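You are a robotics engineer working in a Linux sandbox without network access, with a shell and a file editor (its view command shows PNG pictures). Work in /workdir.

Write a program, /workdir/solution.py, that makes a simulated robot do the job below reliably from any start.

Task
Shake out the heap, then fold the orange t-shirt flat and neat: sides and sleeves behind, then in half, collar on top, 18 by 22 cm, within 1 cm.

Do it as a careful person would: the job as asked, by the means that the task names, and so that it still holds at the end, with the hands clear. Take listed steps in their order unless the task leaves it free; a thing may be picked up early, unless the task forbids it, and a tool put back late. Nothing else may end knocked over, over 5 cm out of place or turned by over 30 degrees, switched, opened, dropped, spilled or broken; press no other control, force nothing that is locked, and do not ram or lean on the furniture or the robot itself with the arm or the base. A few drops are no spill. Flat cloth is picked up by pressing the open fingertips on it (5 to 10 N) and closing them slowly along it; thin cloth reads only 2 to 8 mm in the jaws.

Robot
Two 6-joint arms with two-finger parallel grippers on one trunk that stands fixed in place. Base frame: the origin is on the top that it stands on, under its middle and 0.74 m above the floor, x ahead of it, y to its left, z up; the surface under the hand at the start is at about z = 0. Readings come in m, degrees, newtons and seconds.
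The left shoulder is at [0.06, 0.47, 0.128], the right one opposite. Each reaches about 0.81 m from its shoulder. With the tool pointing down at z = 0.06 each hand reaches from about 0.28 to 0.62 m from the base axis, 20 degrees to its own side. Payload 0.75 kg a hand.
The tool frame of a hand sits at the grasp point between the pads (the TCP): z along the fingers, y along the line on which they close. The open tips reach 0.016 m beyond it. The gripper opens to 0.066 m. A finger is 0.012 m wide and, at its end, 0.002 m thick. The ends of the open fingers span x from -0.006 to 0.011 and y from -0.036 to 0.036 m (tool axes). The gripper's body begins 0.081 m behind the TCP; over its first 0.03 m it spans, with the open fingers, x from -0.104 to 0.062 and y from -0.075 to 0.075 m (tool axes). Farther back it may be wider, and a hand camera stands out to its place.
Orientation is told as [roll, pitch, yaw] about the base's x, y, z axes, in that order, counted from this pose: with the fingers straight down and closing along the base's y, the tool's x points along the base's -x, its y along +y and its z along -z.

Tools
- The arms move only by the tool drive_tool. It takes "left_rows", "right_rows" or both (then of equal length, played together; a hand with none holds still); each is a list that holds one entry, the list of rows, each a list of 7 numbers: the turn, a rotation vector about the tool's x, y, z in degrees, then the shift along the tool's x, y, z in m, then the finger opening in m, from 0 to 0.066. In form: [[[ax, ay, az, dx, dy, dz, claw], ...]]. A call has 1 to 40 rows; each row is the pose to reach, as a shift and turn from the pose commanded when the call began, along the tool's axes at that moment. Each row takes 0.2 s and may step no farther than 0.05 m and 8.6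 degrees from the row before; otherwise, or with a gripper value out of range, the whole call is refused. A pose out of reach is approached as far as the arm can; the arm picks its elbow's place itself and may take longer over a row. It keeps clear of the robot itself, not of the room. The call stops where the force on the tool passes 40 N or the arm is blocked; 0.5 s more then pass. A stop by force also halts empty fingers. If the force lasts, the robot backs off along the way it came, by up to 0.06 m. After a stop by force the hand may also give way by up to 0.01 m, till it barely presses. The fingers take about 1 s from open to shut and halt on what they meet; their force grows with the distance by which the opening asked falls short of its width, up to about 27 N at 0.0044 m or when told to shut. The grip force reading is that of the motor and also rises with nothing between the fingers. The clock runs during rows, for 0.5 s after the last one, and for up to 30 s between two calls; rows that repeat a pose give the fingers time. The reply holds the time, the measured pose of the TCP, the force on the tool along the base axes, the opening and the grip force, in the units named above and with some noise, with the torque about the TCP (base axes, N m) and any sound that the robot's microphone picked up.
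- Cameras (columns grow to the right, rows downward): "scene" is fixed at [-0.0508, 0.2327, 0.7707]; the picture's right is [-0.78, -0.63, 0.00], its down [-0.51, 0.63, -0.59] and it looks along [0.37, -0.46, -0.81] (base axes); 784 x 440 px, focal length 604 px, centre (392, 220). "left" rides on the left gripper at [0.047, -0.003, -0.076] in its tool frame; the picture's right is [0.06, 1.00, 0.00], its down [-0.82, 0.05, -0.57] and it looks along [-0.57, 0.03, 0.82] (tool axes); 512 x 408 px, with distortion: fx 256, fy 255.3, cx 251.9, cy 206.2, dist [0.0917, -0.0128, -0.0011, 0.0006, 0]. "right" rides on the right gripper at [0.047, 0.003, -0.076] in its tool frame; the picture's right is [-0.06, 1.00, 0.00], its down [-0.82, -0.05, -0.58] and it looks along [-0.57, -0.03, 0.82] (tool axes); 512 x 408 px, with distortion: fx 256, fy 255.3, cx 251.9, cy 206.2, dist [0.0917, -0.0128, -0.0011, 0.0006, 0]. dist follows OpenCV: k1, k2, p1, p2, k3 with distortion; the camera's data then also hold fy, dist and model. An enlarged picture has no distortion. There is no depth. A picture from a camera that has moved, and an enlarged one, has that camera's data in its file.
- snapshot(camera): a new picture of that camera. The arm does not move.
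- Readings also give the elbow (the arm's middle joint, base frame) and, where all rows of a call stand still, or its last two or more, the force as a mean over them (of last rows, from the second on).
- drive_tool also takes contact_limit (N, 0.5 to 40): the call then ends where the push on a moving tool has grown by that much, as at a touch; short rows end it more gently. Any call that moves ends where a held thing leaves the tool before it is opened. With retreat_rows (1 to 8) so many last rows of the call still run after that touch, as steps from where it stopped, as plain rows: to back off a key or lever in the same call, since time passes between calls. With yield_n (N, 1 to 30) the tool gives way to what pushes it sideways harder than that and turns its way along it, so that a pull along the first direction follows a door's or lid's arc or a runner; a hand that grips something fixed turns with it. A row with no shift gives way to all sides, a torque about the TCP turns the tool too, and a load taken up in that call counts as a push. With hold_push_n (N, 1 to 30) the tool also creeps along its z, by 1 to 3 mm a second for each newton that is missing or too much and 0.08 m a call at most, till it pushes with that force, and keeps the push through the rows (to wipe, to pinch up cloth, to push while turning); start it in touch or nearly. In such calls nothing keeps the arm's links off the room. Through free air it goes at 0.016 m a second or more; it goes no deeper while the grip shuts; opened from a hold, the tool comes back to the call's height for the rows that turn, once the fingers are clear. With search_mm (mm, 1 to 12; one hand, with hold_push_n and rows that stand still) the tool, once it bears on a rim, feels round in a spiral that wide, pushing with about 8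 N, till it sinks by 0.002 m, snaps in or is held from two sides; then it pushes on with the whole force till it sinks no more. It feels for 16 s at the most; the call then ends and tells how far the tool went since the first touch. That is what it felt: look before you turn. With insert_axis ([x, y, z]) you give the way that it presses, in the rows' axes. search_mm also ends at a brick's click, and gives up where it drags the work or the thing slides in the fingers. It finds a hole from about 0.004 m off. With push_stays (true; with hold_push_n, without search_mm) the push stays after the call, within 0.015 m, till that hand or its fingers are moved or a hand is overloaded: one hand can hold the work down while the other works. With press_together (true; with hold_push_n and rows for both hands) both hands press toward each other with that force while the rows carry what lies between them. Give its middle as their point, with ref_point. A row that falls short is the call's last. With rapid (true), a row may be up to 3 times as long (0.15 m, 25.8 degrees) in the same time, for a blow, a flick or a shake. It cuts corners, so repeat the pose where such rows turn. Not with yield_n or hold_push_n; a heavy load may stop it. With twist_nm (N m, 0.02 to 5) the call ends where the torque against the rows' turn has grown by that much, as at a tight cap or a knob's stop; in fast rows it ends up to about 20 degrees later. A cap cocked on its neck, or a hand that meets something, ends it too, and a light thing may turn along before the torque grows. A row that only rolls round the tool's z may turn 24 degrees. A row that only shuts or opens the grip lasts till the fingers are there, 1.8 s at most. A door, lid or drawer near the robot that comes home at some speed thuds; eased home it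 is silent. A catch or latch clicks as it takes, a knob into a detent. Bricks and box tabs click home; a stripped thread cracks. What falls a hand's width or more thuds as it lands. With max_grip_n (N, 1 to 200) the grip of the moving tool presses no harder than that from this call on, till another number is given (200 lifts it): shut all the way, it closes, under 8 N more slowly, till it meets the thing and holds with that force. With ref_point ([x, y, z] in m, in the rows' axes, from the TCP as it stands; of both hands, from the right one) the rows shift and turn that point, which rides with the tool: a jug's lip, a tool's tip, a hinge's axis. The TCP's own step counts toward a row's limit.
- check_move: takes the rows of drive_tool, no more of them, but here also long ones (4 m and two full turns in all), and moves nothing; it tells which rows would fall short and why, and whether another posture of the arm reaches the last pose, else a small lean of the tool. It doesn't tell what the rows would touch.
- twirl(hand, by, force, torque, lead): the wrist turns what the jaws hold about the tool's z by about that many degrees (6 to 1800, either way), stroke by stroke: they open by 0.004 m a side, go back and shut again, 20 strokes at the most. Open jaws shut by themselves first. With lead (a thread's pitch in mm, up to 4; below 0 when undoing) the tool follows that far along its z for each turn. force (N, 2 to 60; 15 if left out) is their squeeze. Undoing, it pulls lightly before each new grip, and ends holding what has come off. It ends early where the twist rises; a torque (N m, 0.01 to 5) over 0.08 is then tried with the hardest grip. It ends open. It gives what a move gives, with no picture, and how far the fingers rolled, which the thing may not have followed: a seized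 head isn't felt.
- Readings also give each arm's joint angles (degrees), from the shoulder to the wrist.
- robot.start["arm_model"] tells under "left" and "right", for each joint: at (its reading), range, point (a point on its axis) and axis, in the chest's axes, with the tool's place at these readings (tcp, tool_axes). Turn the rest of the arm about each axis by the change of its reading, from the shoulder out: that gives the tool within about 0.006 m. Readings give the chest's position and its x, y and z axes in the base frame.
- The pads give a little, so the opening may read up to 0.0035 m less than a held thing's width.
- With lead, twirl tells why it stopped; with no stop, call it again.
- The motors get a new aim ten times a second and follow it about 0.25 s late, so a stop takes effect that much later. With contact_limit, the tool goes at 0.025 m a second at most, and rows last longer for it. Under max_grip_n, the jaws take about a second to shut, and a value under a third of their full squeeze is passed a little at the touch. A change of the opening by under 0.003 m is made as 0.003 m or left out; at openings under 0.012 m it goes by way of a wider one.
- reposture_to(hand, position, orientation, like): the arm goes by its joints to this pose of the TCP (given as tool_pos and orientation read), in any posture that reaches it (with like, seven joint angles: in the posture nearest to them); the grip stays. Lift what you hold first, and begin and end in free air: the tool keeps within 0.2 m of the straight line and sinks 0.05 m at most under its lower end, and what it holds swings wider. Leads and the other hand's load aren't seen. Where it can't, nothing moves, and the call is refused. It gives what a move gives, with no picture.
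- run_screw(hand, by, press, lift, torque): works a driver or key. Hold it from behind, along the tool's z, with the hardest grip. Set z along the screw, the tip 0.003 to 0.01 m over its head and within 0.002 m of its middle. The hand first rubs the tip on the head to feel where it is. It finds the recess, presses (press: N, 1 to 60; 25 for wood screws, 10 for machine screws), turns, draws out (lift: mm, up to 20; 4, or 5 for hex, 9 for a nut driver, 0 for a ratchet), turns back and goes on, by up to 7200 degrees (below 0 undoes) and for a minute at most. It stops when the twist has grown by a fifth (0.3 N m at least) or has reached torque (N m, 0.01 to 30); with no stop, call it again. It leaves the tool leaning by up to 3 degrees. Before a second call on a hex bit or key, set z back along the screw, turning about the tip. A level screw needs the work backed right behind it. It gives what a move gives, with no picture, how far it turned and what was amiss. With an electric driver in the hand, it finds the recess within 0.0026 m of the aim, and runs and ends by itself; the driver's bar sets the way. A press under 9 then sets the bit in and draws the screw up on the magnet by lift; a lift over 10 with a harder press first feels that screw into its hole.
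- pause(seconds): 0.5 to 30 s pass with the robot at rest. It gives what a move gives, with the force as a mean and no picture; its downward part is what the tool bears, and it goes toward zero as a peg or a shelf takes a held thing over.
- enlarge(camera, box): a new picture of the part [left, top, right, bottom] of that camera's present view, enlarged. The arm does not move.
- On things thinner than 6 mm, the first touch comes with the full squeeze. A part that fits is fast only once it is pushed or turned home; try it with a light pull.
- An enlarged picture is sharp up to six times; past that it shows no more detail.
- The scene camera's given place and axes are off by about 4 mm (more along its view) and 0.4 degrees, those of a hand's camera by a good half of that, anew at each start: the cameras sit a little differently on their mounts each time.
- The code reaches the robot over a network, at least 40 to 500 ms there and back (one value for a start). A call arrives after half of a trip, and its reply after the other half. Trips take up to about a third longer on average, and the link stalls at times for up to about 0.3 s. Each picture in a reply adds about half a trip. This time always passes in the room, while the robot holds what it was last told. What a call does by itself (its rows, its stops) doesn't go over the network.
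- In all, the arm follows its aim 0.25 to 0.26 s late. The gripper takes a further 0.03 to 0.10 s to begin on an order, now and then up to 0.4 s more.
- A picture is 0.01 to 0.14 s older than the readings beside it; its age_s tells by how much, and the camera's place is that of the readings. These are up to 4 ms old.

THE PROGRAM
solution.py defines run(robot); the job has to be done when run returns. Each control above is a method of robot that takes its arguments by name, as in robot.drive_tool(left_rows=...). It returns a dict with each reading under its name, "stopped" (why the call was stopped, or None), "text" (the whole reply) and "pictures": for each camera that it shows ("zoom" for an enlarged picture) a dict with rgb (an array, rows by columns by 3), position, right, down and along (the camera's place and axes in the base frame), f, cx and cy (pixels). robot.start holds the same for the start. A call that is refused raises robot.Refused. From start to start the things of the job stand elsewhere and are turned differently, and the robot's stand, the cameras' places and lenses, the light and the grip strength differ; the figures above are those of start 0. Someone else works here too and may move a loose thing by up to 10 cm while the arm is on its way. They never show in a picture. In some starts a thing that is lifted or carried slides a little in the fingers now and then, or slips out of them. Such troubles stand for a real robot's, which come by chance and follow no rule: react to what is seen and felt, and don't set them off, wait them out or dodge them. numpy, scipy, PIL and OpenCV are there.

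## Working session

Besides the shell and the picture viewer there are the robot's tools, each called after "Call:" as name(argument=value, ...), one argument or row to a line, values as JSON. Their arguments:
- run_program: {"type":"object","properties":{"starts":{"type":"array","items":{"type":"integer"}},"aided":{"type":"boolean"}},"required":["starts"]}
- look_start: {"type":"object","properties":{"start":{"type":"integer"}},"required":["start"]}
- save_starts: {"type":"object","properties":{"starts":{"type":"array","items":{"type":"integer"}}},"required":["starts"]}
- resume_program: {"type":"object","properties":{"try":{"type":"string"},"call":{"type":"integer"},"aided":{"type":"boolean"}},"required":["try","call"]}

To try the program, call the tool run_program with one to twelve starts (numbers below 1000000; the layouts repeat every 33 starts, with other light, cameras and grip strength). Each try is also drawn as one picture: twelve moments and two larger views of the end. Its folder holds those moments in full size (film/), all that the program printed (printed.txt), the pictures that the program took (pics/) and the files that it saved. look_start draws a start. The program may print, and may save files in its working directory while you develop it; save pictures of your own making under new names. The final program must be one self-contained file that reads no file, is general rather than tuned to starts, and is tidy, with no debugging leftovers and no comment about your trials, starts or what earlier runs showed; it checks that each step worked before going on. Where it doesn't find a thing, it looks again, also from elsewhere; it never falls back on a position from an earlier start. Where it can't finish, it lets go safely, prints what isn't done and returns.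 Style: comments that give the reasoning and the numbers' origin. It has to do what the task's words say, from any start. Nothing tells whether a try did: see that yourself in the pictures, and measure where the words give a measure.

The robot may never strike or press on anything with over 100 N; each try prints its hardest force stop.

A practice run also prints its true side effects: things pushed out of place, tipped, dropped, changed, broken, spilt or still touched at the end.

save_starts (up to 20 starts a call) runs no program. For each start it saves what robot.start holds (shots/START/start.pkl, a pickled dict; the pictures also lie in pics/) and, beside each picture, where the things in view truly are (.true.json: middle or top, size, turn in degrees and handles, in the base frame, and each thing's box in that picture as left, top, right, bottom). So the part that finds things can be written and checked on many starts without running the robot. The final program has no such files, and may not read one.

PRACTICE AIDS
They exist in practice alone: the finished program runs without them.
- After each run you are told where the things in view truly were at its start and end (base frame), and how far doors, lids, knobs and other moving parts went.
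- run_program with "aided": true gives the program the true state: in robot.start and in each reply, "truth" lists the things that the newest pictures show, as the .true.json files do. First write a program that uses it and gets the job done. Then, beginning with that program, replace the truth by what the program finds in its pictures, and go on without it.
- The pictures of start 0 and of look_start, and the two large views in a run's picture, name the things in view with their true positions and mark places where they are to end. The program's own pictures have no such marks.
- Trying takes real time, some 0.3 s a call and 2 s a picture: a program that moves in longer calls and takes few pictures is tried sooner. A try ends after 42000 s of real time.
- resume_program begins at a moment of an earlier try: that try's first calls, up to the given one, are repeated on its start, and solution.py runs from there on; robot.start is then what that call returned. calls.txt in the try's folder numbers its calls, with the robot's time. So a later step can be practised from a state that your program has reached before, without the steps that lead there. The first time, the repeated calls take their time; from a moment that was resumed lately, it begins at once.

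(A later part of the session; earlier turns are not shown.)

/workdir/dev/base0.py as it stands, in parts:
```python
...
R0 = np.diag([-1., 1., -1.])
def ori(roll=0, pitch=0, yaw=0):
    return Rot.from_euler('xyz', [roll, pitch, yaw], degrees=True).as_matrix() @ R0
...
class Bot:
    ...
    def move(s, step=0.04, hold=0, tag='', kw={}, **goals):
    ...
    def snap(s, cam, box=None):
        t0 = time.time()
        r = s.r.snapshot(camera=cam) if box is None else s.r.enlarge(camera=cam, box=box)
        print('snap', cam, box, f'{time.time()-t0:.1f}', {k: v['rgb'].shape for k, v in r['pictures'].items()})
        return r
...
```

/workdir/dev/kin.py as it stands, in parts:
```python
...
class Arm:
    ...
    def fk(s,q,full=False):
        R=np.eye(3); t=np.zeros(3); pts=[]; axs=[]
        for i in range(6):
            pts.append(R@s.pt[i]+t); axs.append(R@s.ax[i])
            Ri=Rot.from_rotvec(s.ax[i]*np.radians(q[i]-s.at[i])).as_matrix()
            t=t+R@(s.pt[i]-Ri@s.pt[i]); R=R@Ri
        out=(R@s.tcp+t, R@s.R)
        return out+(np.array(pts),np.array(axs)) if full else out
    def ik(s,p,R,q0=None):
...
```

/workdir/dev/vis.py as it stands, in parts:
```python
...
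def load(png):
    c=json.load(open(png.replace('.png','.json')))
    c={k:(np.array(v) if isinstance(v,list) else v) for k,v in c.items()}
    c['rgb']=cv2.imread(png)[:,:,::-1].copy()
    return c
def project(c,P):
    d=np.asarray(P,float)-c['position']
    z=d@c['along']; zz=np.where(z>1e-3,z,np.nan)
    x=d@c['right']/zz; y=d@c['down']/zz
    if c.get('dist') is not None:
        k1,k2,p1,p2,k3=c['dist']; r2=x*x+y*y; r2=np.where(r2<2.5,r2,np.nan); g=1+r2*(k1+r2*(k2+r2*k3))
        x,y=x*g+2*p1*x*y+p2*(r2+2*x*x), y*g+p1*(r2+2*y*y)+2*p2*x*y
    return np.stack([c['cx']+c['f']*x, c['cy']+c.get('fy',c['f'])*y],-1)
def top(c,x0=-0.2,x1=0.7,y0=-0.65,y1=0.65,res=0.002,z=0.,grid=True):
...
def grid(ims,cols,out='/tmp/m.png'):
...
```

```bash
cd /workdir; cat > dev/ba1.py <<'EOF'
import sys; sys.path.insert(0,'/workdir/dev')
from vis import *; from kin import Arm; from base0 import ori
from scipy.spatial.transform import Rotation as Rot
from scipy.optimize import least_squares
import scipy.sparse as sp, scipy.sparse.linalg as spl
np.set_printoptions(precision=2,suppress=True,linewidth=190)
D=pickle.load(open('/workdir/runs/009_start0/calib.pkl','rb'))[1:]; D=[D[0]]+D[2:]
obs,pts,V=pickle.load(open('/tmp/ba.pkl','rb'))
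cams=[d['pic'] for d in D]
def moved(c,v):
    R=Rot.from_rotvec(v[:3]).as_matrix(); c=dict(c)
    for k in('right','down','along'): c[k]=R@c[k]
    c['position']=c['position']+v[3:]; return c
ci=obs[:,0].astype(int); pi=obs[:,1].astype(int); uv=obs[:,2:]
def pred(V,pts):
    o=np.zeros_like(uv)
    for k in range(len(cams)): m=ci==k; o[m]=project(moved(cams[k],V[k]),pts[pi[m]])
    return o
nc=len(cams); n=len(obs)
# table / flat body prior on z
z0=np.full(len(pts),0.005); sz=np.full(len(pts),0.01)
body=(pts[:,0]>0.36)&(pts[:,0]<0.44)&(pts[:,1]<0.1)&(pts[:,1]>-0.13); z0[body]=0.004; sz[body]=0.002
tab=(pts[:,0]>0.51)|(pts[:,0]<0.17)|((pts[:,0]>0.33)&((pts[:,1]>0.17)|(pts[:,1]<-0.2))); z0[tab]=0; sz[tab]=0.001
sv=np.tile([0.1]*3+[0.02]*3,(nc,1)); sv[0]=[0.002]*3+[0.002]*3
for it in range(12):
    p0=pred(V,pts); r=(p0-uv); w=1/np.sqrt(1+(r**2).sum(1)/0.5**2)/0.7
    rows=[];cols=[];vals=[]
    for j in range(9):
        V2=V.copy();P2=pts.copy()
        if j<6: V2[:,j]+=1e-5
        else: P2[:,j-6]+=1e-5
        d=(pred(V2,P2)-p0)/1e-5*w[:,None]
        for a in range(2): rows.append(np.arange(n)*2+a); cols.append(ci*6+j if j<6 else nc*6+pi*3+j-6); vals.append(d[:,a])
    J=sp.csr_matrix((np.concatenate(vals),(np.concatenate(rows),np.concatenate(cols))))
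    pw=np.r_[1/sv.ravel()**2,np.c_[0*sz+1e-3,0*sz+1e-3,1/sz**2].ravel()]; pe=np.r_[V.ravel(),np.c_[0*sz,0*sz,pts[:,2]-z0].ravel()]
    dx=-spl.spsolve((J.T@J+sp.diags(pw)).tocsc(),J.T@(r*w[:,None]).ravel()+pw*pe)
    V=V+dx[:nc*6].reshape(-1,6); pts=pts+dx[nc*6:].reshape(-1,3)
print('median res',np.median(np.linalg.norm(r,axis=1)), 'z table',np.median(pts[tab,2]),'body',np.median(pts[body,2])); print(np.degrees(V[0,:3]),V[0,3:]*1000)
st=pickle.load(open('/workdir/shots/0/start.pkl','rb'))
out=[]
for k in range(1,nc):
    h=D[k]['cam']; rd=D[k]['read']; a=Arm(st,h); q=np.array(rd[h+'_joint angles'])[[0,1,3,4,5,6]]
    p=np.array(rd[h+'_tool_pos']); R=ori(*rd[h+'_orientation']); dR=Rot.from_rotvec(V[k,:3]).as_matrix()
    pt=cams[k]['position']+V[k,3:]+dR@(p-cams[k]['position'])
    pf,Rf,jp,ja=a.fk(q,True)
    J=np.vstack([np.cross(ja,pf-jp).T,ja.T]); dq=np.linalg.solve(J,np.r_[pt-p,V[k,:3]])
    print(h[0],q.round(0),'dTCP',(pt-p)*1000,'rot',np.degrees(V[k,:3]),'tool',np.degrees(R.T@V[k,:3]),'dq',np.degrees(dq), 'fk',(pf-p)*1000)
    out.append((h,q,p,R,pt,dR@R,rd[h+'_force'],rd[h+'_wrist_torque']))
pickle.dump(out,open('/tmp/ba1.pkl','wb'))
EOF
time python3 dev/ba1.py
```

```text
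median res 0.3162456166912097 z table -0.0001757264749693675 body 0.0030761598834921867
[ 0.06  0.22 -0.1 ] [-0.51 -2.5  -6.63]
l [ 37.  26.  36.  28. 109.  57.] dTCP [-0.38  4.25  6.  ] rot [-4.24  3.41  1.66] tool [ 4.19  3.19 -2.16] dq [-2.48 -2.42  4.6   5.41 -2.65  0.71] fk [ 0.04 -0.19 -0.53]
l [ 38.  20.  58.  20. 103.  -7.] dTCP [-1.79 -0.33  5.88] rot [-4.46  3.47  3.09] tool [ 5.43 -2.08 -2.79] dq [-2.22 -1.21  1.96  5.74 -1.38  1.73] fk [ 0.04  0.07 -0.23]
l [ 53.  14.  55.  14. 104.  79.] dTCP [-1.73  2.05  1.96] rot [-3.54  4.12  2.28] tool [ 2.3   4.69 -2.71] dq [-2.39 -1.74  3.1   5.44 -2.13  1.4 ] fk [-0.07 -0.02 -0.43]
l [50. 23. 68. 15. 79. 64.] dTCP [2.14 2.56 4.89] rot [-4.06  4.27  4.32] tool [ 3.5   3.94 -5.07] dq [-2.44 -1.26  2.09  5.62 -1.63  1.51] fk [ 0.39 -0.04  0.33]
l [35.  4. 82. 32. 95. 58.] dTCP [ 1.61 -0.94  8.04] rot [-4.39  3.38  3.92] tool [ 4.71  3.62 -3.29] dq [-2.54 -0.96  1.66  5.54 -1.3   1.21] fk [-0.01 -0.15 -0.57]
l [70. 11. 82. -2. 80. 95.] dTCP [-2.02  2.87 -1.91] rot [-2.61  4.82  4.42] tool [ 0.28  4.83 -5.12] dq [-2.17 -1.12  1.89  5.15 -1.51  2.07] fk [ 0.47  0.1  -0.17]
l [ 51.  48.  22.  19. 118.  66.] dTCP [1.16 4.79 3.62] rot [-3.45  3.58  2.61] tool [ 3.69  3.91 -1.62] dq [-2.27 -6.92 13.61  4.31 -7.36 -0.5 ] fk [ 0.42  0.17 -0.36]
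l [ 44.  24.  42.  18. 116. -28.] dTCP [-3.41  2.32  3.58] rot [-3.99  3.7   2.  ] tool [ 4.12 -3.74 -1.64] dq [-2.27 -2.36  4.2   5.69 -2.48  1.41] fk [-0.   -0.28  0.16]
l [ 50.  23.  36.  15. 115.  56.] dTCP [-1.24  3.18  1.81] rot [-3.57  3.76  1.39] tool [ 3.86  3.26 -1.81] dq [-2.42 -2.77  5.2   5.42 -3.17  1.16] fk [ 0.61  0.01 -0.02]
l [ 49.  46.  22.  30. 110.  28.] dTCP [1.93 5.09 8.18] rot [-3.47  4.26  2.44] tool [ 5.55  0.78 -2.17] dq [-2.34 -5.57 10.85  4.83 -5.47 -0.72] fk [-0.03 -0.14  0.2 ]
l [ 61.  -9.  76.   5. 104.  37.] dTCP [-6.83 -2.27 -0.43] rot [-3.15  4.46  2.02] tool [ 4.58  2.31 -2.76] dq [-2.07 -0.93  1.44  5.51 -1.28  1.99] fk [0.13 0.07 0.31]
l [49. -4. 96. 26. 75. 67.] dTCP [ 1.1  -1.03  6.2 ] rot [-3.77  4.46  4.36] tool [ 3.5   3.72 -5.19] dq [-2.45 -0.88  1.46  5.54 -1.22  1.39] fk [ 0.32 -0.44 -0.36]
l [ 60.  24.  43. -12. 115. -32.] dTCP [-4.96  2.05 -6.12] rot [-3.53  3.93  1.89] tool [ 4.35 -3.04 -1.83] dq [-1.85 -2.56  4.71  6.01 -2.75  2.99] fk [-0.29  0.07  0.24]
l [ 40.  21.  86.  17.  65. -16.] dTCP [1.76 0.45 7.15] rot [-4.07  3.56  6.06] tool [ 4.07 -2.41 -6.6 ] dq [-2.06 -0.92  1.01  5.34 -0.67  2.37] fk [ 0.39 -0.07  0.61]
l [45. 22. 84. 20. 85. 63.] dTCP [ 1.36 -2.    4.25] rot [-3.46  3.02  5.89] tool [ 4.19  4.26 -4.49] dq [-2.27 -0.99  1.76  5.28 -1.75  1.69] fk [0.4  0.23 0.11]
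l [36. 27. 73. 26. 83.  4.] dTCP [ 3.48 -0.5   9.09] rot [-4.08  3.56  5.27] tool [ 5.73 -1.03 -4.82] dq [-2.27 -0.74  1.01  5.58 -0.73  1.94] fk [ 0.16  0.04 -0.29]
l [ 62.  37.  63. -15.  94. -10.] dTCP [-5.64  3.33 -5.5 ] rot [-3.8   3.62  5.  ] tool [ 5.94 -1.57 -3.84] dq [-1.88 -1.52  2.62  5.68 -2.09  2.8 ] fk [-0.06 -0.39 -0.34]
l [ 43.  30.  55.  13. 100. -18.] dTCP [-2.65  0.51  4.49] rot [-4.31  3.58  3.74] tool [ 5.13 -2.98 -3.19] dq [-2.12 -1.67  2.73  5.71 -1.81  1.84] fk [ 0.53  0.17 -0.01]
l [57. -5. 84.  5. 86. 33.] dTCP [-4.8 -1.5  0.6] rot [-3.83  4.67  3.1 ] tool [ 4.77  1.86 -4.46] dq [-2.19 -0.95  1.42  5.6  -1.31  1.9 ] fk [ 0.03  0.02 -0.11]
l [51. 38. 59.  6. 72. 18.] dTCP [0.99 3.69 3.54] rot [-4.24  4.16  4.99] tool [ 5.    0.46 -5.92] dq [-2.15 -1.63  2.7   5.59 -1.97  2.02] fk [ 0.43 -0.09  0.39]
l [ 47.  38.  47.   8.  96. -17.] dTCP [-1.84  1.14  2.93] rot [-4.01  3.89  3.96] tool [ 5.15 -2.45 -3.79] dq [-2.04 -1.54  2.67  5.62 -1.7   2.14] fk [-0.05 -0.19  0.06]
l [ 49.  11.  71.  14. 101.  23.] dTCP [-3.03 -1.57  2.82] rot [-3.89  3.85  3.47] tool [ 5.65  0.9  -3.05] dq [-2.19 -1.1   1.82  5.55 -1.56  1.79] fk [ 0.45  0.23 -0.35]
r [ 60.  30.  46.   4. 106.  41.] dTCP [ 2.39  4.58 -5.45] rot [-2.43 -2.21  0.84] tool [ 3.1  -1.21 -0.64] dq [ 1.3   2.44 -3.18 -3.2   1.76 -0.19] fk [ 0.19 -0.24  0.08]
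r [60. 24. 72.  2. 66. 31.] dTCP [-0.09  4.82 -4.99] rot [-2.4  -2.38  1.98] tool [ 2.64 -0.49 -2.85] dq [ 1.35  1.63 -1.89 -3.21  1.15 -0.25] fk [ 0.07 -0.27 -0.35]
r [ 37.  36.  53.  22. 108.  34.] dTCP [ 0.28  4.45 -7.48] rot [-3.   -1.42  1.67] tool [ 3.59 -0.86 -0.31] dq [ 1.66  1.95 -2.62 -3.11  1.27  0.43] fk [ 0.04  0.07 -0.48]
r [ 50.  44.  43.   5.  89. -24.] dTCP [-1.23  4.15 -5.15] rot [-2.69 -1.9   1.56] tool [ 2.41  2.13 -1.72] dq [ 1.48  1.96 -2.86 -3.18  1.74 -0.1 ] fk [ 0.22  0.32 -0.26]
r [ 45.   0. 104.  12.  61.  51.] dTCP [ 2.7   4.25 -5.84] rot [-2.71 -1.65  2.61] tool [ 2.37 -1.23 -3.13] dq [ 1.48  1.79 -1.53 -3.15  0.54 -0.26] fk [-0.02 -0.22 -0.37]
r [38. 12. 70. 20. 90. 17.] dTCP [ 1.31  4.31 -8.54] rot [-2.95 -1.41  1.44] tool [ 3.18  0.4  -1.56] dq [ 1.69  1.51 -1.25 -3.19  0.49 -0.07] fk [-0.06 -0.28 -0.35]
r [55. 43. 45.  1. 91. 52.] dTCP [ 0.5   4.67 -3.9 ] rot [-2.55 -2.22  1.48] tool [ 2.67 -2.05 -1.52] dq [ 1.43  2.31 -3.52 -3.29  2.02 -0.11] fk [-0.41  0.23  0.8 ]
r [54. 28. 68. 16. 91. -8.] dTCP [ 1.32  2.15 -6.69] rot [-2.45 -2.08  2.25] tool [ 3.18  1.71 -1.54] dq [ 1.35  1.68 -2.01 -3.21  1.18 -0.22] fk [0.22 0.01 0.61]
r [ 35.  33.  58.  20. 101.  35.] dTCP [ 0.13  4.53 -7.1 ] rot [-2.97 -1.39  1.8 ] tool [ 3.49 -1.09 -0.81] dq [ 1.7   1.71 -2.23 -3.17  1.02  0.33] fk [-0.02  0.02 -0.38]
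r [57. 41. 54.  1. 83. 84.] dTCP [ 1.31  4.   -4.32] rot [-2.3  -2.52  1.92] tool [ 0.89 -3.24 -2.01] dq [ 1.34  1.76 -2.42 -3.38  1.2  -0.25] fk [ 0.22 -0.28 -0.03]
r [53. 25. 48. 13. 99. 64.] dTCP [ 3.04  4.22 -7.26] rot [-2.52 -1.83  0.85] tool [ 2.39 -1.91 -1.02] dq [ 1.18  2.29 -2.84 -2.97  1.57 -0.21] fk [ 0.12 -0.4  -0.07]
r [56.  9. 89.  3. 80. 51.] dTCP [ 4.86  3.9  -4.59] rot [-2.48 -2.1   2.08] tool [ 2.66 -1.77 -2.16] dq [ 1.24  1.89 -1.78 -3.14  0.81 -0.37] fk [ 0.18  0.13 -0.09]
r [70. 15. 81. -3. 84. 44.] dTCP [ 4.5   4.1  -3.36] rot [-1.99 -2.63  1.92] tool [ 2.86 -1.59 -1.97] dq [ 1.08  1.75 -1.8  -3.18  0.98 -0.55] fk [-0.22 -0.01 -0.8 ]
r [ 44.  44.  27.  -1. 118. -23.] dTCP [-0.95  5.39 -5.1 ] rot [-2.64 -1.42  0.53] tool [ 2.38  1.9  -0.08] dq [ 1.58  2.57 -3.7  -3.04  1.96  0.05] fk [-0.24  0.16 -0.19]
r [44. 20. 80. 24. 86. -1.] dTCP [ 0.69  2.32 -8.09] rot [-2.68 -1.59  2.58] tool [ 3.29  1.51 -1.81] dq [ 1.47  1.71 -1.84 -3.17  0.98 -0.17] fk [-0.15  0.33 -0.52]
r [48. 32. 62.  7. 96. 64.] dTCP [ 2.64  4.38 -4.48] rot [-2.76 -1.95  1.87] tool [ 2.41 -2.79 -1.15] dq [ 1.49  2.11 -2.91 -3.3   1.58  0.05] fk [-0.19  0.36 -0.2 ]
r [44. -3. 80.  9. 90. 41.] dTCP [ 4.26  3.25 -7.27] rot [-2.72 -1.68  1.07] tool [ 2.73 -1.12 -1.64] dq [ 1.55  1.36 -0.57 -3.16 -0.08 -0.27] fk [ 0.11 -0.47 -0.31]
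r [42. 35. 64. 12. 85. -2.] dTCP [ 0.26  5.49 -4.7 ] rot [-3.67 -1.21  1.91] tool [ 3.63  1.92 -1.31] dq [ 1.82  2.53 -3.93 -3.6   2.79  1.06] fk [-0.16  0.06 -0.31]
r [46. -5. 85. 12. 89. 17.] dTCP [ 4.38  3.03 -7.85] rot [-2.78 -1.73  1.37] tool [ 3.07  0.27 -1.75] dq [ 1.51  1.54 -0.75 -3.15  0.08 -0.39] fk [-0.16 -0.27 -0.29]
r [ 46.  12. 103.  19.  56. -20.] dTCP [-0.14  3.64 -5.59] rot [-2.62 -1.34  3.21] tool [ 1.84  2.23 -3.26] dq [ 1.45  1.67 -1.9  -3.25  1.26 -0.01] fk [ 0.48 -0.01  0.4 ]
r [37.  7. 76. 19. 86. 32.] dTCP [ 2.    3.93 -8.54] rot [-2.91 -1.32  1.54] tool [ 3.04 -0.41 -1.79] dq [ 1.61  1.51 -1.11 -3.1   0.38 -0.21] fk [-0.24  0.11 -0.46]
r [47.  5. 89. 22. 78. 27.] dTCP [ 1.74  3.04 -8.47] rot [-2.73 -1.85  2.18] tool [ 3.27 -0.09 -2.22] dq [ 1.49  1.68 -1.39 -3.21  0.57 -0.26] fk [ 0.27 -0.42  0.37]
real	0m4.506s
user	0m4.445s
sys	0m0.249s
```

```bash
cd /workdir; cat > dev/ba2.py <<'EOF'
import sys; sys.path.insert(0,'/workdir/dev')
from vis import *; from kin import Arm; from base0 import ori
from scipy.spatial.transform import Rotation as Rot
from scipy.optimize import least_squares
np.set_printoptions(precision=2,suppress=True,linewidth=190)
O=pickle.load(open('/tmp/ba1.pkl','rb')); st=pickle.load(open('/workdir/shots/0/start.pkl','rb'))
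A={h:Arm(st,h) for h in('left','right')}
def model(x,o,mode):
    h,q,p,R=o[:4]; i=0 if h=='left' else 1; a=A[h]
    dq=x[i*6:i*6+6].copy()
    pf,Rf,jp,ja=a.fk(q,True)
    if mode>=2:
        # gravity lever arms
        g=np.array([0,0,-1.]); lev=lambda j,pt: np.cross(pt-jp[j],g)@ja[j]
        grip=jp[4]+0.45*(pf-jp[4])
        dq[1]+=x[31]*(lev(1,grip)*0.5+lev(1,jp[3])*0.4+lev(1,jp[2])*0.3); dq[2]+=x[32]*(lev(2,grip)*0.5+lev(2,jp[3])*0.4); dq[3]+=x[33]*lev(3,grip)*3; dq[4]+=x[34]*lev(4,grip)*3
    p2,R2=a.fk(q+dq); p2=p+p2-pf; R2=R2@Rf.T@R
    m=x[12+i*6:18+i*6]; p2=p2+R2@m[3:]/1000; R2=R2@Rot.from_rotvec(np.radians(m[:3])).as_matrix()
    G=Rot.from_rotvec(np.radians(x[24:27])).as_matrix(); c=np.array([0.35,0,0])
    return c+(1+x[30]/100)*G@(p2-c)+x[27:30]/1000, G@R2
for mode in(1,2):
    def res(x):
        r=[]
        for o in O:
            p,R=model(x,o,mode); r+=[*(p-o[4])*1000,*np.degrees(Rot.from_matrix(R@o[5].T).as_rotvec())/0.2]
        return np.r_[r,x[:12]/10,x[12:24]/np.tile([.3]*3+[2]*3,2),x[24:27]/1,x[27:30]/5,x[30]/2,x[31:]/10]
    s=least_squares(res,np.zeros(35),loss='soft_l1'); x=s.x
    print('dq',x[:6],x[6:12],'\nmount',x[12:24],'\nglobal',x[24:31],'sag',x[31:])
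    r=s.fun[:6*len(O)].reshape(-1,6); print('rms mm',r[:,:3].std(0),'deg',r[:,3:].std(0)*0.2)
EOF
time python3 dev/ba2.py
```

```text
dq [-1.77 -0.39  0.34  5.57 -0.59  2.  ] [ 0.92  0.29 -0.18 -3.29  0.87 -0.27] 
mount [ 0.19 -0.12 -0.   -1.67 -1.49 -0.31 -0.12  0.03  0.   -0.11  0.79 -0.4 ] 
global [ 0.04 -0.04  0.43  0.28  6.96 -1.82 -0.81] sag [0. 0. 0. 0.]
rms mm [0.4  0.36 0.44] deg [0.17 0.12 0.09]
dq [-1.78 -0.35  0.62  5.56 -0.61  1.99] [ 0.92  0.35  0.07 -3.28  0.88 -0.27] 
mount [ 0.2  -0.12 -0.   -1.67 -1.5  -0.18 -0.13  0.02  0.   -0.1   0.76 -0.18] 
global [ 0.04 -0.04  0.44  0.23  6.94 -1.65 -0.79] sag [-0.09 -1.23  0.08  0.65]
rms mm [0.41 0.36 0.44] deg [0.18 0.11 0.09]
real	0m18.376s
user	0m19.943s
sys	0m0.072s
```

```bash
cd /workdir; cat > dev/views.py <<'EOF'
import sys; sys.path.insert(0,'/workdir/dev')
from vis import *; from kin import Arm; from base0 import ori
from scipy.spatial.transform import Rotation as Rot
st=pickle.load(open('/workdir/shots/0/start.pkl','rb'))
a=Arm(st,'left')
pic=st['pictures']['left']; p0=np.array(st['left_tool_pos']); R0=ori(*st['left_orientation'])
rgb=pic['rgb'].astype(np.float32); free=((rgb[...,0]-rgb[...,2])/(rgb[...,0]+5)>0.2).astype(np.uint8); free=cv2.erode(cv2.morphologyEx(free,cv2.MORPH_CLOSE,np.ones((9,9))),np.ones((9,9)))
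def view(p,R):
    c=dict(pic); T=R@R0.T
    for k in('right','down','along'): c[k]=T@pic[k]
    c['position']=p+T@(pic['position']-p0); c['rgb']=np.dstack([free*200]*3); return c
if __name__=='__main__':
    ims=[]
    for p,o in eval(sys.argv[1]):
        R=ori(*o); q,e=a.ik(np.array(p),R); c=view(np.array(p),R); print(p,o,q.round(0),round(e,4),c['position'].round(3))
        ims.append(top(c,0,0.65,-0.4,0.4,0.002))
    grid(ims,4)
EOF
python3 dev/views.py "[([0.20,0.14,0.40],(-25,10,0)),([0.36,0.14,0.36],(-20,5,0)),([0.42,0.16,0.33],(-15,-5,0)),([0.25,0.16,0.40],(0,-15,-60)),([0.3,0.15,0.36],(0,-5,-90)),([0.33,0.12,0.33],(0,0,-120)),([0.2,0.1,0.38],(0,-10,-45)),([0.33,0.2,0.40],(-25,0,30))]"
```

```text
[0.2, 0.14, 0.4] (-25, 10, 0) [ 55.  -4.  65.  22. 102.  65.] 0.0 [0.165 0.17  0.477]
[0.36, 0.14, 0.36] (-20, 5, 0) [ 40.  19.  40.  20. 110.  49.] 0.0 [0.319 0.163 0.436]
[0.42, 0.16, 0.33] (-15, -5, 0) [ 37.  21.  43.   9. 103.  39.] 0.0001 [0.366 0.177 0.399]
[0.25, 0.16, 0.4] (0, -15, -60) [ 58.   0.  56.   0. 109.  -2.] 0.0 [0.215 0.216 0.46 ]
[0.3, 0.15, 0.36] (0, -5, -90) [ 52.  14.  46.   3. 117. -37.] 0.0 [0.297 0.204 0.431]
[0.33, 0.12, 0.33] (0, 0, -120) [ 52.  27.  31.  -0. 123. -68.] 0.0 [0.352 0.163 0.405]
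[0.2, 0.1, 0.38] (0, -10, -45) [ 72.  11.  46.  -5. 114.  24.] 0.0001 [0.156 0.141 0.446]
[0.33, 0.2, 0.4] (-25, 0, 30) [41. -3. 63.  8. 96. 73.] 0.0 [0.274 0.202 0.469]
```

View /tmp/m.png

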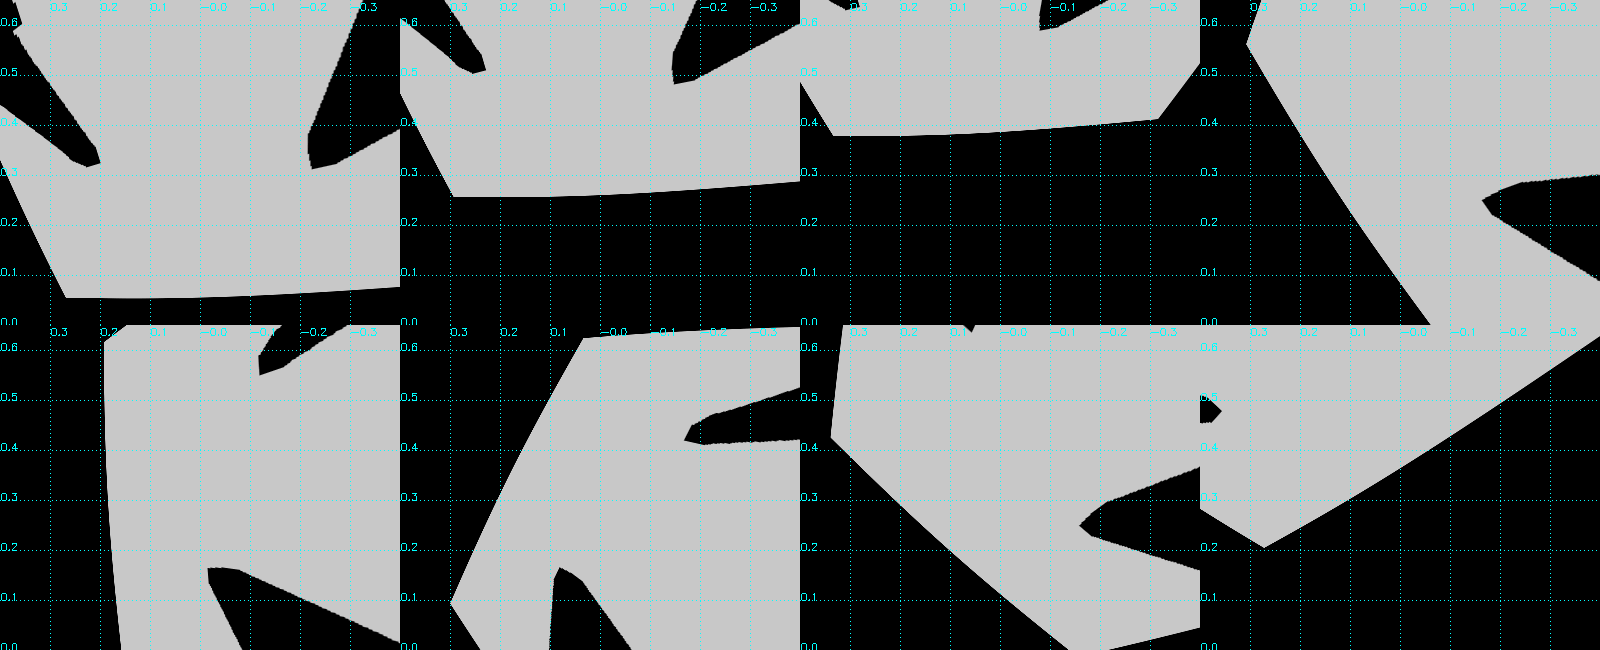

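```bash
cd /workdir; cat dev/base0.py dev/kin.py > solution.py; cat >> solution.py <<'EOF'
def run(robot):
    b = Bot(robot); data = []; moves = []
    T0 = time.time()
    def grab(cam, box=None):
        r = b.snap(cam, box); p = r['pictures']['zoom' if box else cam]
        data.append(dict(cam=cam, pic=p, read={k: v for k, v in b.last.items() if k not in ('pictures',)}, box=box))
    def both(p, o, w=None, **k):
        before = {k_: v for k_, v in b.last.items() if k_ != 'pictures'}
        b.move(left=(p, ori(*o), w), right=([p[0], -p[1], p[2]], ori(-o[0], o[1], -o[2]), w), **k)
        moves.append((before, {k_: v for k_, v in b.last.items() if k_ != 'pictures'}, dict(b.cmd)))
    both([0.22, 0.36, 0.33], (-10, 10, 0), hold=1); grab('scene'); grab('left'); grab('right')
    for p, o in [([0.20,0.14,0.38], (-20,12,0)), ([0.33,0.14,0.35], (-20,25,0)), ([0.42,0.17,0.28], (-5,20,-40)), ([0.30,0.19,0.34], (0,0,-90)), ([0.17,0.19,0.28], (0,0,-50))]:
        both(p, o, hold=1); grab('left'); grab('right')
    both([0.25, 0.30, 0.15], (0, 0, -90), 0.04)
    both([0.25, 0.30, 0.04], (0, 0, -90))
    for z in (0.025, 0.016, 0.010, 0.004):
        both([0.25, 0.30, z], (0, 0, -90), hold=2)
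    grab('left'); grab('right')
    both([0.25, 0.30, 0.004], (0, 0, -90), 0.0, hold=3)
    grab('left'); grab('right')
    both([0.25, 0.30, 0.05], (0, 0, -90), 0.0, hold=1)
    both([0.45, 0.30, 0.05], (0, 0, -90), 0.0)
    both([0.45, 0.30, 0.05], (0, 0, -90), 0.04, hold=2)
    both([0.45, 0.30, 0.008], (0, 0, -90), hold=2, step=0.015)
    both([0.40, 0.30, 0.10], (0, 0, -60), hold=2)
    pickle.dump((robot.start, data, moves), open('calib.pkl', 'wb'))
    print('wall', T0, time.time())
EOF
```

```text
(no output)
```

Call:
run_program(
  starts=[1,2,13,21],
)

```text
start 1: the program ran to its end; ended at 40 s after 35 calls; force stops 1, the hardest at 49 N; side effects: none; picture: runs/010_start1/film.png
truly, at the start (base frame, m): orange t-shirt middle [0.302, 0.021, 0.032], its own corners (two of the hem, then the upper outer ends) [[0.228, -0.007, 0.001], [0.295, 0.022, 0.001], [0.379, -0.059, 0.001], [0.227, 0.078, 0.001]], the middle of its top edge [0.389, 0.024, 0.005], 21% lying open
truly, at the end (base frame, m): orange t-shirt middle [0.302, 0.021, 0.032], its own corners (two of the hem, then the upper outer ends) [[0.228, -0.007, 0.001], [0.295, 0.022, 0.001], [0.379, -0.059, 0.001], [0.227, 0.078, 0.001]], the middle of its top edge [0.389, 0.024, 0.005], 21% lying open
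04] q [50.6, 2.1, 0.0, 122.1, 28.2, 60.5, -9.9]
snap left None 2.0 {'left': (408, 512, 3)}
snap right None 2.1 {'right': (408, 512, 3)}
[] t=29.4 real=5.1 stopped=None pics=[]
    left [0.1895, 0.1751, 0.0769] [-25.4, 5.1, -42.7] F [0.0, 0.2, 3.1] w 0.0 25.7 cmd [0.25  0.3   0.004] q [50.6, 1.5, 0.0, 123.0, 30.0, 60.6, -7.2]
    right [0.1949, -0.1755, 0.0744] [24.2, 3.5, 46.3] F [0.3, 1.4, 2.7] w 0.0 25.9 cmd [ 0.25  -0.3    0.004] q [50.7, 2.1, 0.0, 122.2, 28.3, 60.5, -10.2]
snap left None 1.8 {'left': (408, 512, 3)}
snap right None 2.1 {'right': (408, 512, 3)}
[] t=31.9 real=3.0 stopped=None pics=[]
    left [0.1985, 0.1887, 0.1085] [-25.4, 6.7, -43.8] F [-1.2, -0.4, -5.1] w 0.0 25.4 cmd [0.25 0.3  0.05] q [47.7, -1.4, 0.0, 119.6, 27.7, 69.2, -6.4]
    right [0.2053, -0.1888, 0.1076] [24.4, 4.7, 46.9] F [0.3, 1.4, -4.1] w 0.0 26.6 cmd [ 0.25 -0.3   0.05] q [47.5, -1.0, 0.0, 118.9, 26.4, 68.8, -9.5]
[] t=33.8 real=4.5 stopped=None pics=[]
    left [0.3146, 0.3218, 0.0308] [-26.1, 6.0, -43.3] F [-6.7, 1.8, 0.7] w 0.0 25.5 cmd [0.45 0.3  0.05] q [16.5, 11.8, 0.0, 120.2, 22.3, 67.2, -37.7]
    right [0.3316, -0.3149, 0.0323] [25.0, 4.0, 46.1] F [-6.7, -1.8, 1.7] w 0.0 25.8 cmd [ 0.45 -0.3   0.05] q [17.2, 13.5, 0.0, 116.6, 21.5, 67.5, -39.4]
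[] t=35.8 real=3.9 stopped=None pics=[]
    left [0.3161, 0.3219, 0.0298] [-26.2, 5.9, -43.6] F [-6.6, 0.3, 1.1] w 0.04 0.1 cmd [0.45 0.3  0.05] q [16.4, 12.1, 0.0, 119.9, 22.3, 67.3, -38.1]
    right [0.3329, -0.3151, 0.0315] [25.0, 4.0, 46.6] F [-2.1, -0.3, 1.2] w 0.04 0.1 cmd [ 0.45 -0.3   0.05] q [17.2, 13.8, 0.0, 116.2, 21.4, 67.6, -39.9]
[] t=37.4 real=3.0 stopped=stopped in row 4 (left hand): the force on the tool passed its limit at 49 N (the readings are from after the stop); the commanded pose is now the measured one pics=[]
    left [0.3186, 0.3211, 0.0246] [-25.8, 4.8, -42.4] F [-2.9, 0.4, 2.5] w 0.0396 0.1 cmd [0.45  0.3   0.008] q [16.1, 12.3, 0.0, 120.7, 23.2, 65.1, -38.5]
    right [0.3348, -0.3138, 0.0259] [23.8, 2.7, 45.4] F [-0.7, -0.9, 5.0] w 0.0395 0.1 cmd [ 0.45  -0.3    0.008] q [17.3, 13.6, 0.0, 117.5, 21.8, 64.6, -39.7]
[] t=39.4 real=4.5 stopped=None pics=[]
    left [0.3198, 0.3141, 0.1221] [-20.2, 17.7, -14.4] F [0.5, -0.2, -4.3] w 0.04 0.2 cmd [0.4 0.3 0.1] q [17.2, 2.9, 0.0, 111.5, 21.3, 82.8, 0.1]
    right [0.3301, -0.3071, 0.1243] [19.8, 14.9, 17.4] F [-0.6, -0.7, -3.3] w 0.04 0.0 cmd [ 0.4 -0.3  0.1] q [18.5, 3.7, 0.0, 109.4, 20.3, 82.0, -1.9]
wall 1798625339.9800982 1798625458.1306431

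start 2: the program ran to its end; ended at 41 s after 35 calls; force stops 1, the hardest at 49 N; side effects: none; picture: runs/010_start2/film.png
truly, at the start (base frame, m): orange t-shirt middle [0.203, 0.095, 0.032], its own corners (two of the hem, then the upper outer ends) [[0.125, 0.08, 0.001], [0.196, 0.097, 0.001], [0.265, 0.003, 0.001], [0.138, 0.164, 0.001]], the middle of its top edge [0.289, 0.083, 0.005], 20% lying open
truly, at the end (base frame, m): orange t-shirt middle [0.203, 0.095, 0.032], its own corners (two of the hem, then the upper outer ends) [[0.125, 0.08, 0.001], [0.196, 0.097, 0.001], [0.265, 0.003, 0.001], [0.138, 0.164, 0.001]], the middle of its top edge [0.289, 0.083, 0.005], 20% lying open
  0.004] q [50.3, 1.5, 0.0, 123.0, 29.6, 60.9, -8.0]
snap left None 1.8 {'left': (408, 512, 3)}
snap right None 2.1 {'right': (408, 512, 3)}
[] t=30.7 real=4.7 stopped=None pics=[]
    left [0.1898, 0.1753, 0.076] [-25.2, 5.5, -43.2] F [0.5, -0.4, 3.2] w 0.0 25.8 cmd [0.25  0.3   0.004] q [50.6, 1.9, 0.0, 122.7, 29.8, 61.0, -7.4]
    right [0.1899, -0.1767, 0.076] [25.4, 5.1, 43.7] F [0.0, -0.3, 2.5] w 0.0 25.7 cmd [ 0.25  -0.3    0.004] q [50.3, 1.6, 0.0, 123.1, 30.0, 60.8, -8.4]
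snap left None 1.6 {'left': (408, 512, 3)}
snap right None 3.1 {'right': (408, 512, 3)}
[] t=33.2 real=3.9 stopped=None pics=[]
    left [0.2013, 0.188, 0.1087] [-25.4, 6.8, -43.9] F [-0.5, -0.1, -4.3] w 0.0 26.1 cmd [0.25 0.3  0.05] q [47.4, -0.9, 0.0, 119.0, 27.6, 69.5, -6.6]
    right [0.2004, -0.1894, 0.1087] [25.4, 6.6, 44.3] F [-0.2, 1.4, -5.0] w 0.0 25.7 cmd [ 0.25 -0.3   0.05] q [47.4, -1.2, 0.0, 119.3, 27.6, 69.5, -7.1]
[] t=35.1 real=4.3 stopped=None pics=[]
    left [0.3168, 0.3231, 0.0291] [-26.1, 6.1, -43.3] F [-6.1, 1.7, 1.8] w 0.0 25.6 cmd [0.45 0.3  0.05] q [16.2, 12.3, 0.0, 119.8, 22.1, 67.3, -37.8]
    right [0.3183, -0.3222, 0.0309] [26.0, 5.8, 43.8] F [-6.1, -1.9, 1.2] w 0.0 25.8 cmd [ 0.45 -0.3   0.05] q [16.3, 12.2, 0.0, 119.4, 22.0, 67.5, -38.1]
[] t=37.2 real=3.6 stopped=None pics=[]
    left [0.3181, 0.3231, 0.0288] [-25.9, 6.0, -43.5] F [-6.4, 1.4, 0.9] w 0.04 0.2 cmd [0.45 0.3  0.05] q [16.2, 12.4, 0.0, 119.5, 21.9, 67.3, -37.9]
    right [0.3192, -0.3223, 0.0303] [26.0, 5.6, 44.0] F [-4.9, -1.0, 1.2] w 0.04 0.0 cmd [ 0.45 -0.3   0.05] q [16.3, 12.3, 0.0, 119.3, 22.0, 67.5, -38.5]
[] t=38.7 real=3.6 stopped=stopped in row 4 (left hand): the force on the tool passed its limit at 49 N (the readings are from after the stop); the commanded pose is now the measured one pics=[]
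    left [0.3193, 0.3233, 0.027] [-25.4, 5.3, -42.7] F [0.3, -1.7, 3.9] w 0.0397 0.0 cmd [0.45  0.3   0.008] q [16.1, 12.2, 0.0, 120.2, 22.3, 65.9, -38.0]
    right [0.3208, -0.3218, 0.0221] [25.6, 4.2, 43.1] F [0.2, 0.2, 0.4] w 0.0394 0.1 cmd [ 0.45  -0.3    0.008] q [16.0, 12.7, 0.0, 120.6, 23.1, 64.5, -39.6]
[] t=40.7 real=4.0 stopped=None pics=[]
    left [0.3207, 0.3148, 0.1249] [-19.7, 18.1, -14.6] F [-0.8, 0.1, -4.3] w 0.04 0.1 cmd [0.4 0.3 0.1] q [17.4, 3.1, 0.0, 110.6, 20.7, 83.8, 0.5]
    right [0.3225, -0.3141, 0.1207] [20.1, 17.7, 15.2] F [0.9, -0.7, -5.5] w 0.04 0.0 cmd [ 0.4 -0.3  0.1] q [17.3, 3.6, 0.0, 110.9, 20.9, 83.0, -0.5]
wall 1798625325.8181925 1798625452.8433266

start 13: the program ran to its end; ended at 38 s after 35 calls; force stops 1, the hardest at 48 N; side effects: none; picture: runs/010_start13/film.png
truly, at the start (base frame, m): orange t-shirt middle [0.33, 0.01, 0.032], its own corners (two of the hem, then the upper outer ends) [[0.256, 0.038, 0.001], [0.326, 0.016, 0.001], [0.336, -0.1, 0.001], [0.311, 0.103, 0.001]], the middle of its top edge [0.398, -0.044, 0.005], 21% lying open
truly, at the end (base frame, m): orange t-shirt middle [0.33, 0.01, 0.032], its own corners (two of the hem, then the upper outer ends) [[0.256, 0.038, 0.001], [0.326, 0.016, 0.001], [0.336, -0.1, 0.001], [0.311, 0.103, 0.001]], the middle of its top edge [0.398, -0.044, 0.005], 21% lying open
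 q [50.3, 1.5, 0.0, 121.9, 28.2, 61.4, -9.7]
snap left None 2.3 {'left': (408, 512, 3)}
snap right None 1.9 {'right': (408, 512, 3)}
[] t=27.9 real=4.3 stopped=None pics=[]
    left [0.2285, 0.2028, 0.0745] [-22.8, -1.4, -56.6] F [0.9, 1.0, 1.7] w 0.0 25.7 cmd [0.25  0.3   0.004] q [43.8, 2.1, 0.0, 121.8, 25.5, 62.7, -26.3]
    right [0.1947, -0.1762, 0.0797] [24.2, 3.6, 46.2] F [0.3, 0.3, 2.3] w 0.0 26.0 cmd [ 0.25  -0.3    0.004] q [50.6, 1.5, 0.0, 121.9, 28.1, 61.4, -9.7]
snap left None 1.4 {'left': (408, 512, 3)}
snap right None 2.1 {'right': (408, 512, 3)}
[] t=30.4 real=4.1 stopped=None pics=[]
    left [0.2366, 0.2151, 0.1094] [-23.2, 0.0, -57.4] F [-0.5, -1.2, -4.1] w 0.0 25.7 cmd [0.25 0.3  0.05] q [41.2, -0.8, 0.0, 117.7, 23.5, 71.5, -25.5]
    right [0.2028, -0.1884, 0.1119] [24.2, 4.9, 47.0] F [0.0, 1.0, -4.5] w 0.0 25.7 cmd [ 0.25 -0.3   0.05] q [48.0, -1.5, 0.0, 118.5, 26.0, 69.6, -8.6]
[] t=32.2 real=4.7 stopped=None pics=[]
    left [0.3922, 0.3128, 0.0357] [-23.3, -0.9, -56.7] F [-7.9, 1.4, 0.8] w 0.0 25.7 cmd [0.45 0.3  0.05] q [15.7, 21.0, 0.0, 103.0, 18.9, 72.2, -49.6]
    right [0.3306, -0.3153, 0.0356] [24.8, 4.1, 46.4] F [-7.2, -1.0, 1.1] w 0.0 25.8 cmd [ 0.45 -0.3   0.05] q [17.3, 12.9, 0.0, 116.6, 21.1, 68.0, -39.3]
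[] t=34.2 real=3.7 stopped=None pics=[]
    left [0.3923, 0.3127, 0.035] [-23.5, -0.9, -56.8] F [-7.8, 1.1, 0.9] w 0.04 0.1 cmd [0.45 0.3  0.05] q [15.7, 21.3, 0.0, 102.7, 18.9, 72.4, -49.8]
    right [0.3314, -0.3153, 0.0354] [24.8, 4.1, 46.5] F [-6.2, -1.3, 1.9] w 0.04 0.1 cmd [ 0.45 -0.3   0.05] q [17.3, 13.0, 0.0, 116.4, 21.1, 68.0, -39.3]
[] t=35.8 real=3.3 stopped=stopped in row 5 (left hand): the force on the tool passed its limit at 48 N (the readings are from after the stop); the commanded pose is now the measured one pics=[]
    left [0.3946, 0.3111, 0.0268] [-22.3, -2.2, -55.8] F [-2.3, 1.0, 1.3] w 0.0398 0.1 cmd [0.45  0.3   0.008] q [15.7, 21.2, 0.0, 104.3, 19.6, 68.8, -50.0]
    right [0.3315, -0.3129, 0.0194] [24.1, 2.8, 45.3] F [0.7, -0.5, 4.1] w 0.0393 0.1 cmd [ 0.45  -0.3    0.008] q [17.5, 14.1, 0.0, 118.4, 22.4, 63.5, -40.2]
[] t=37.8 real=4.5 stopped=None pics=[]
    left [0.3838, 0.3118, 0.1225] [-20.8, 10.1, -27.6] F [0.6, 0.6, -4.4] w 0.0398 0.0 cmd [0.4 0.3 0.1] q [16.0, 11.8, 0.0, 98.4, 18.4, 84.3, -14.0]
    right [0.3291, -0.3079, 0.1164] [19.6, 15.3, 17.2] F [2.7, 0.1, -3.5] w 0.04 0.0 cmd [ 0.4 -0.3  0.1] q [18.5, 4.3, 0.0, 110.3, 20.3, 80.9, -2.0]
wall 1798625339.6732209 1798625451.831242

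start 21: the program ran to its end; ended at 32 s after 35 calls; force stops 1, the hardest at 49 N; side effects: none; picture: runs/010_start21/film.png
truly, at the start (base frame, m): orange t-shirt middle [0.285, 0.051, 0.032], its own corners (two of the hem, then the upper outer ends) [[0.206, 0.057, 0.001], [0.279, 0.055, 0.001], [0.32, -0.054, 0.001], [0.242, 0.135, 0.001]], the middle of its top edge [0.365, 0.017, 0.005], 20% lying open
truly, at the end (base frame, m): orange t-shirt middle [0.285, 0.051, 0.032], its own corners (two of the hem, then the upper outer ends) [[0.206, 0.057, 0.001], [0.279, 0.055, 0.001], [0.32, -0.054, 0.001], [0.242, 0.135, 0.001]], the middle of its top edge [0.365, 0.017, 0.005], 20% lying open
.004] q [50.6, 1.3, 0.0, 122.9, 28.7, 60.6, -10.3]
snap left None 1.6 {'left': (408, 512, 3)}
snap right None 1.7 {'right': (408, 512, 3)}
[] t=23.1 real=4.6 stopped=None pics=[]
    left [0.1875, 0.1657, 0.0742] [-23.8, 4.5, -43.8] F [2.1, -0.7, 1.6] w 0.0 20.1 cmd [0.25  0.3   0.004] q [52.9, 2.6, 0.0, 121.6, 28.4, 59.6, -5.5]
    right [0.1916, -0.1775, 0.0757] [24.5, 3.4, 46.3] F [2.7, 0.7, 2.4] w 0.0 20.3 cmd [ 0.25  -0.3    0.004] q [50.7, 1.4, 0.0, 123.0, 28.7, 60.4, -10.3]
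snap left None 1.7 {'left': (408, 512, 3)}
snap right None 1.4 {'right': (408, 512, 3)}
[] t=24.9 real=2.9 stopped=None pics=[]
    left [0.1963, 0.1795, 0.1068] [-23.6, 6.0, -44.3] F [-0.9, -0.2, -4.7] w 0.0 21.0 cmd [0.25 0.3  0.05] q [50.1, -0.7, 0.0, 118.5, 26.2, 67.9, -4.1]
    right [0.2001, -0.1897, 0.1121] [24.5, 4.8, 46.7] F [-0.2, 1.2, -5.2] w 0.0 20.8 cmd [ 0.25 -0.3   0.05] q [48.1, -2.1, 0.0, 119.2, 26.4, 69.3, -8.5]
[] t=26.5 real=4.6 stopped=None pics=[]
    left [0.3145, 0.309, 0.0331] [-24.4, 5.3, -43.7] F [-6.8, 2.5, 0.1] w 0.0 21.3 cmd [0.45 0.3  0.05] q [19.3, 11.1, 0.0, 119.9, 21.9, 65.9, -35.4]
    right [0.3292, -0.3173, 0.0328] [25.3, 3.9, 46.4] F [-6.9, -1.7, 0.9] w 0.0 20.2 cmd [ 0.45 -0.3   0.05] q [16.9, 13.0, 0.0, 117.2, 21.6, 67.6, -40.2]
[] t=28.4 real=4.1 stopped=None pics=[]
    left [0.3158, 0.3087, 0.0324] [-24.4, 5.0, -43.9] F [-6.6, 1.4, 2.0] w 0.04 0.0 cmd [0.45 0.3  0.05] q [19.1, 11.3, 0.0, 119.7, 22.0, 65.8, -35.9]
    right [0.3307, -0.317, 0.032] [25.2, 3.8, 46.6] F [-4.9, -1.3, 1.3] w 0.04 0.0 cmd [ 0.45 -0.3   0.05] q [16.8, 13.3, 0.0, 116.9, 21.6, 67.6, -40.4]
[] t=29.8 real=3.4 stopped=stopped in row 4 (left hand): the force on the tool passed its limit at 49 N (the readings are from after the stop); the commanded pose is now the measured one pics=[]
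    left [0.3188, 0.3078, 0.0253] [-24.1, 3.5, -43.0] F [-2.1, 0.7, 4.4] w 0.0395 0.1 cmd [0.45  0.3   0.008] q [18.8, 11.8, 0.0, 120.6, 23.1, 63.1, -36.9]
    right [0.3313, -0.3148, 0.0207] [24.6, 2.3, 45.1] F [0.8, -9.3, 34.2] w 0.0378 0.0 cmd [ 0.45  -0.3    0.008] q [16.9, 13.9, 0.0, 118.7, 23.0, 63.6, -41.0]
[] t=31.6 real=4.1 stopped=None pics=[]
    left [0.3154, 0.299, 0.1243] [-19.4, 15.8, -14.8] F [-0.3, 0.4, -4.3] w 0.04 0.2 cmd [0.4 0.3 0.1] q [20.4, 1.8, 0.0, 111.9, 21.1, 80.8, 2.3]
    right [0.3299, -0.3082, 0.1188] [20.3, 15.5, 17.7] F [0.1, -0.5, -5.1] w 0.04 0.1 cmd [ 0.4 -0.3  0.1] q [18.2, 4.5, 0.0, 109.8, 20.6, 81.7, -2.7]
wall 1798625284.6940525 1798625397.3626766
```

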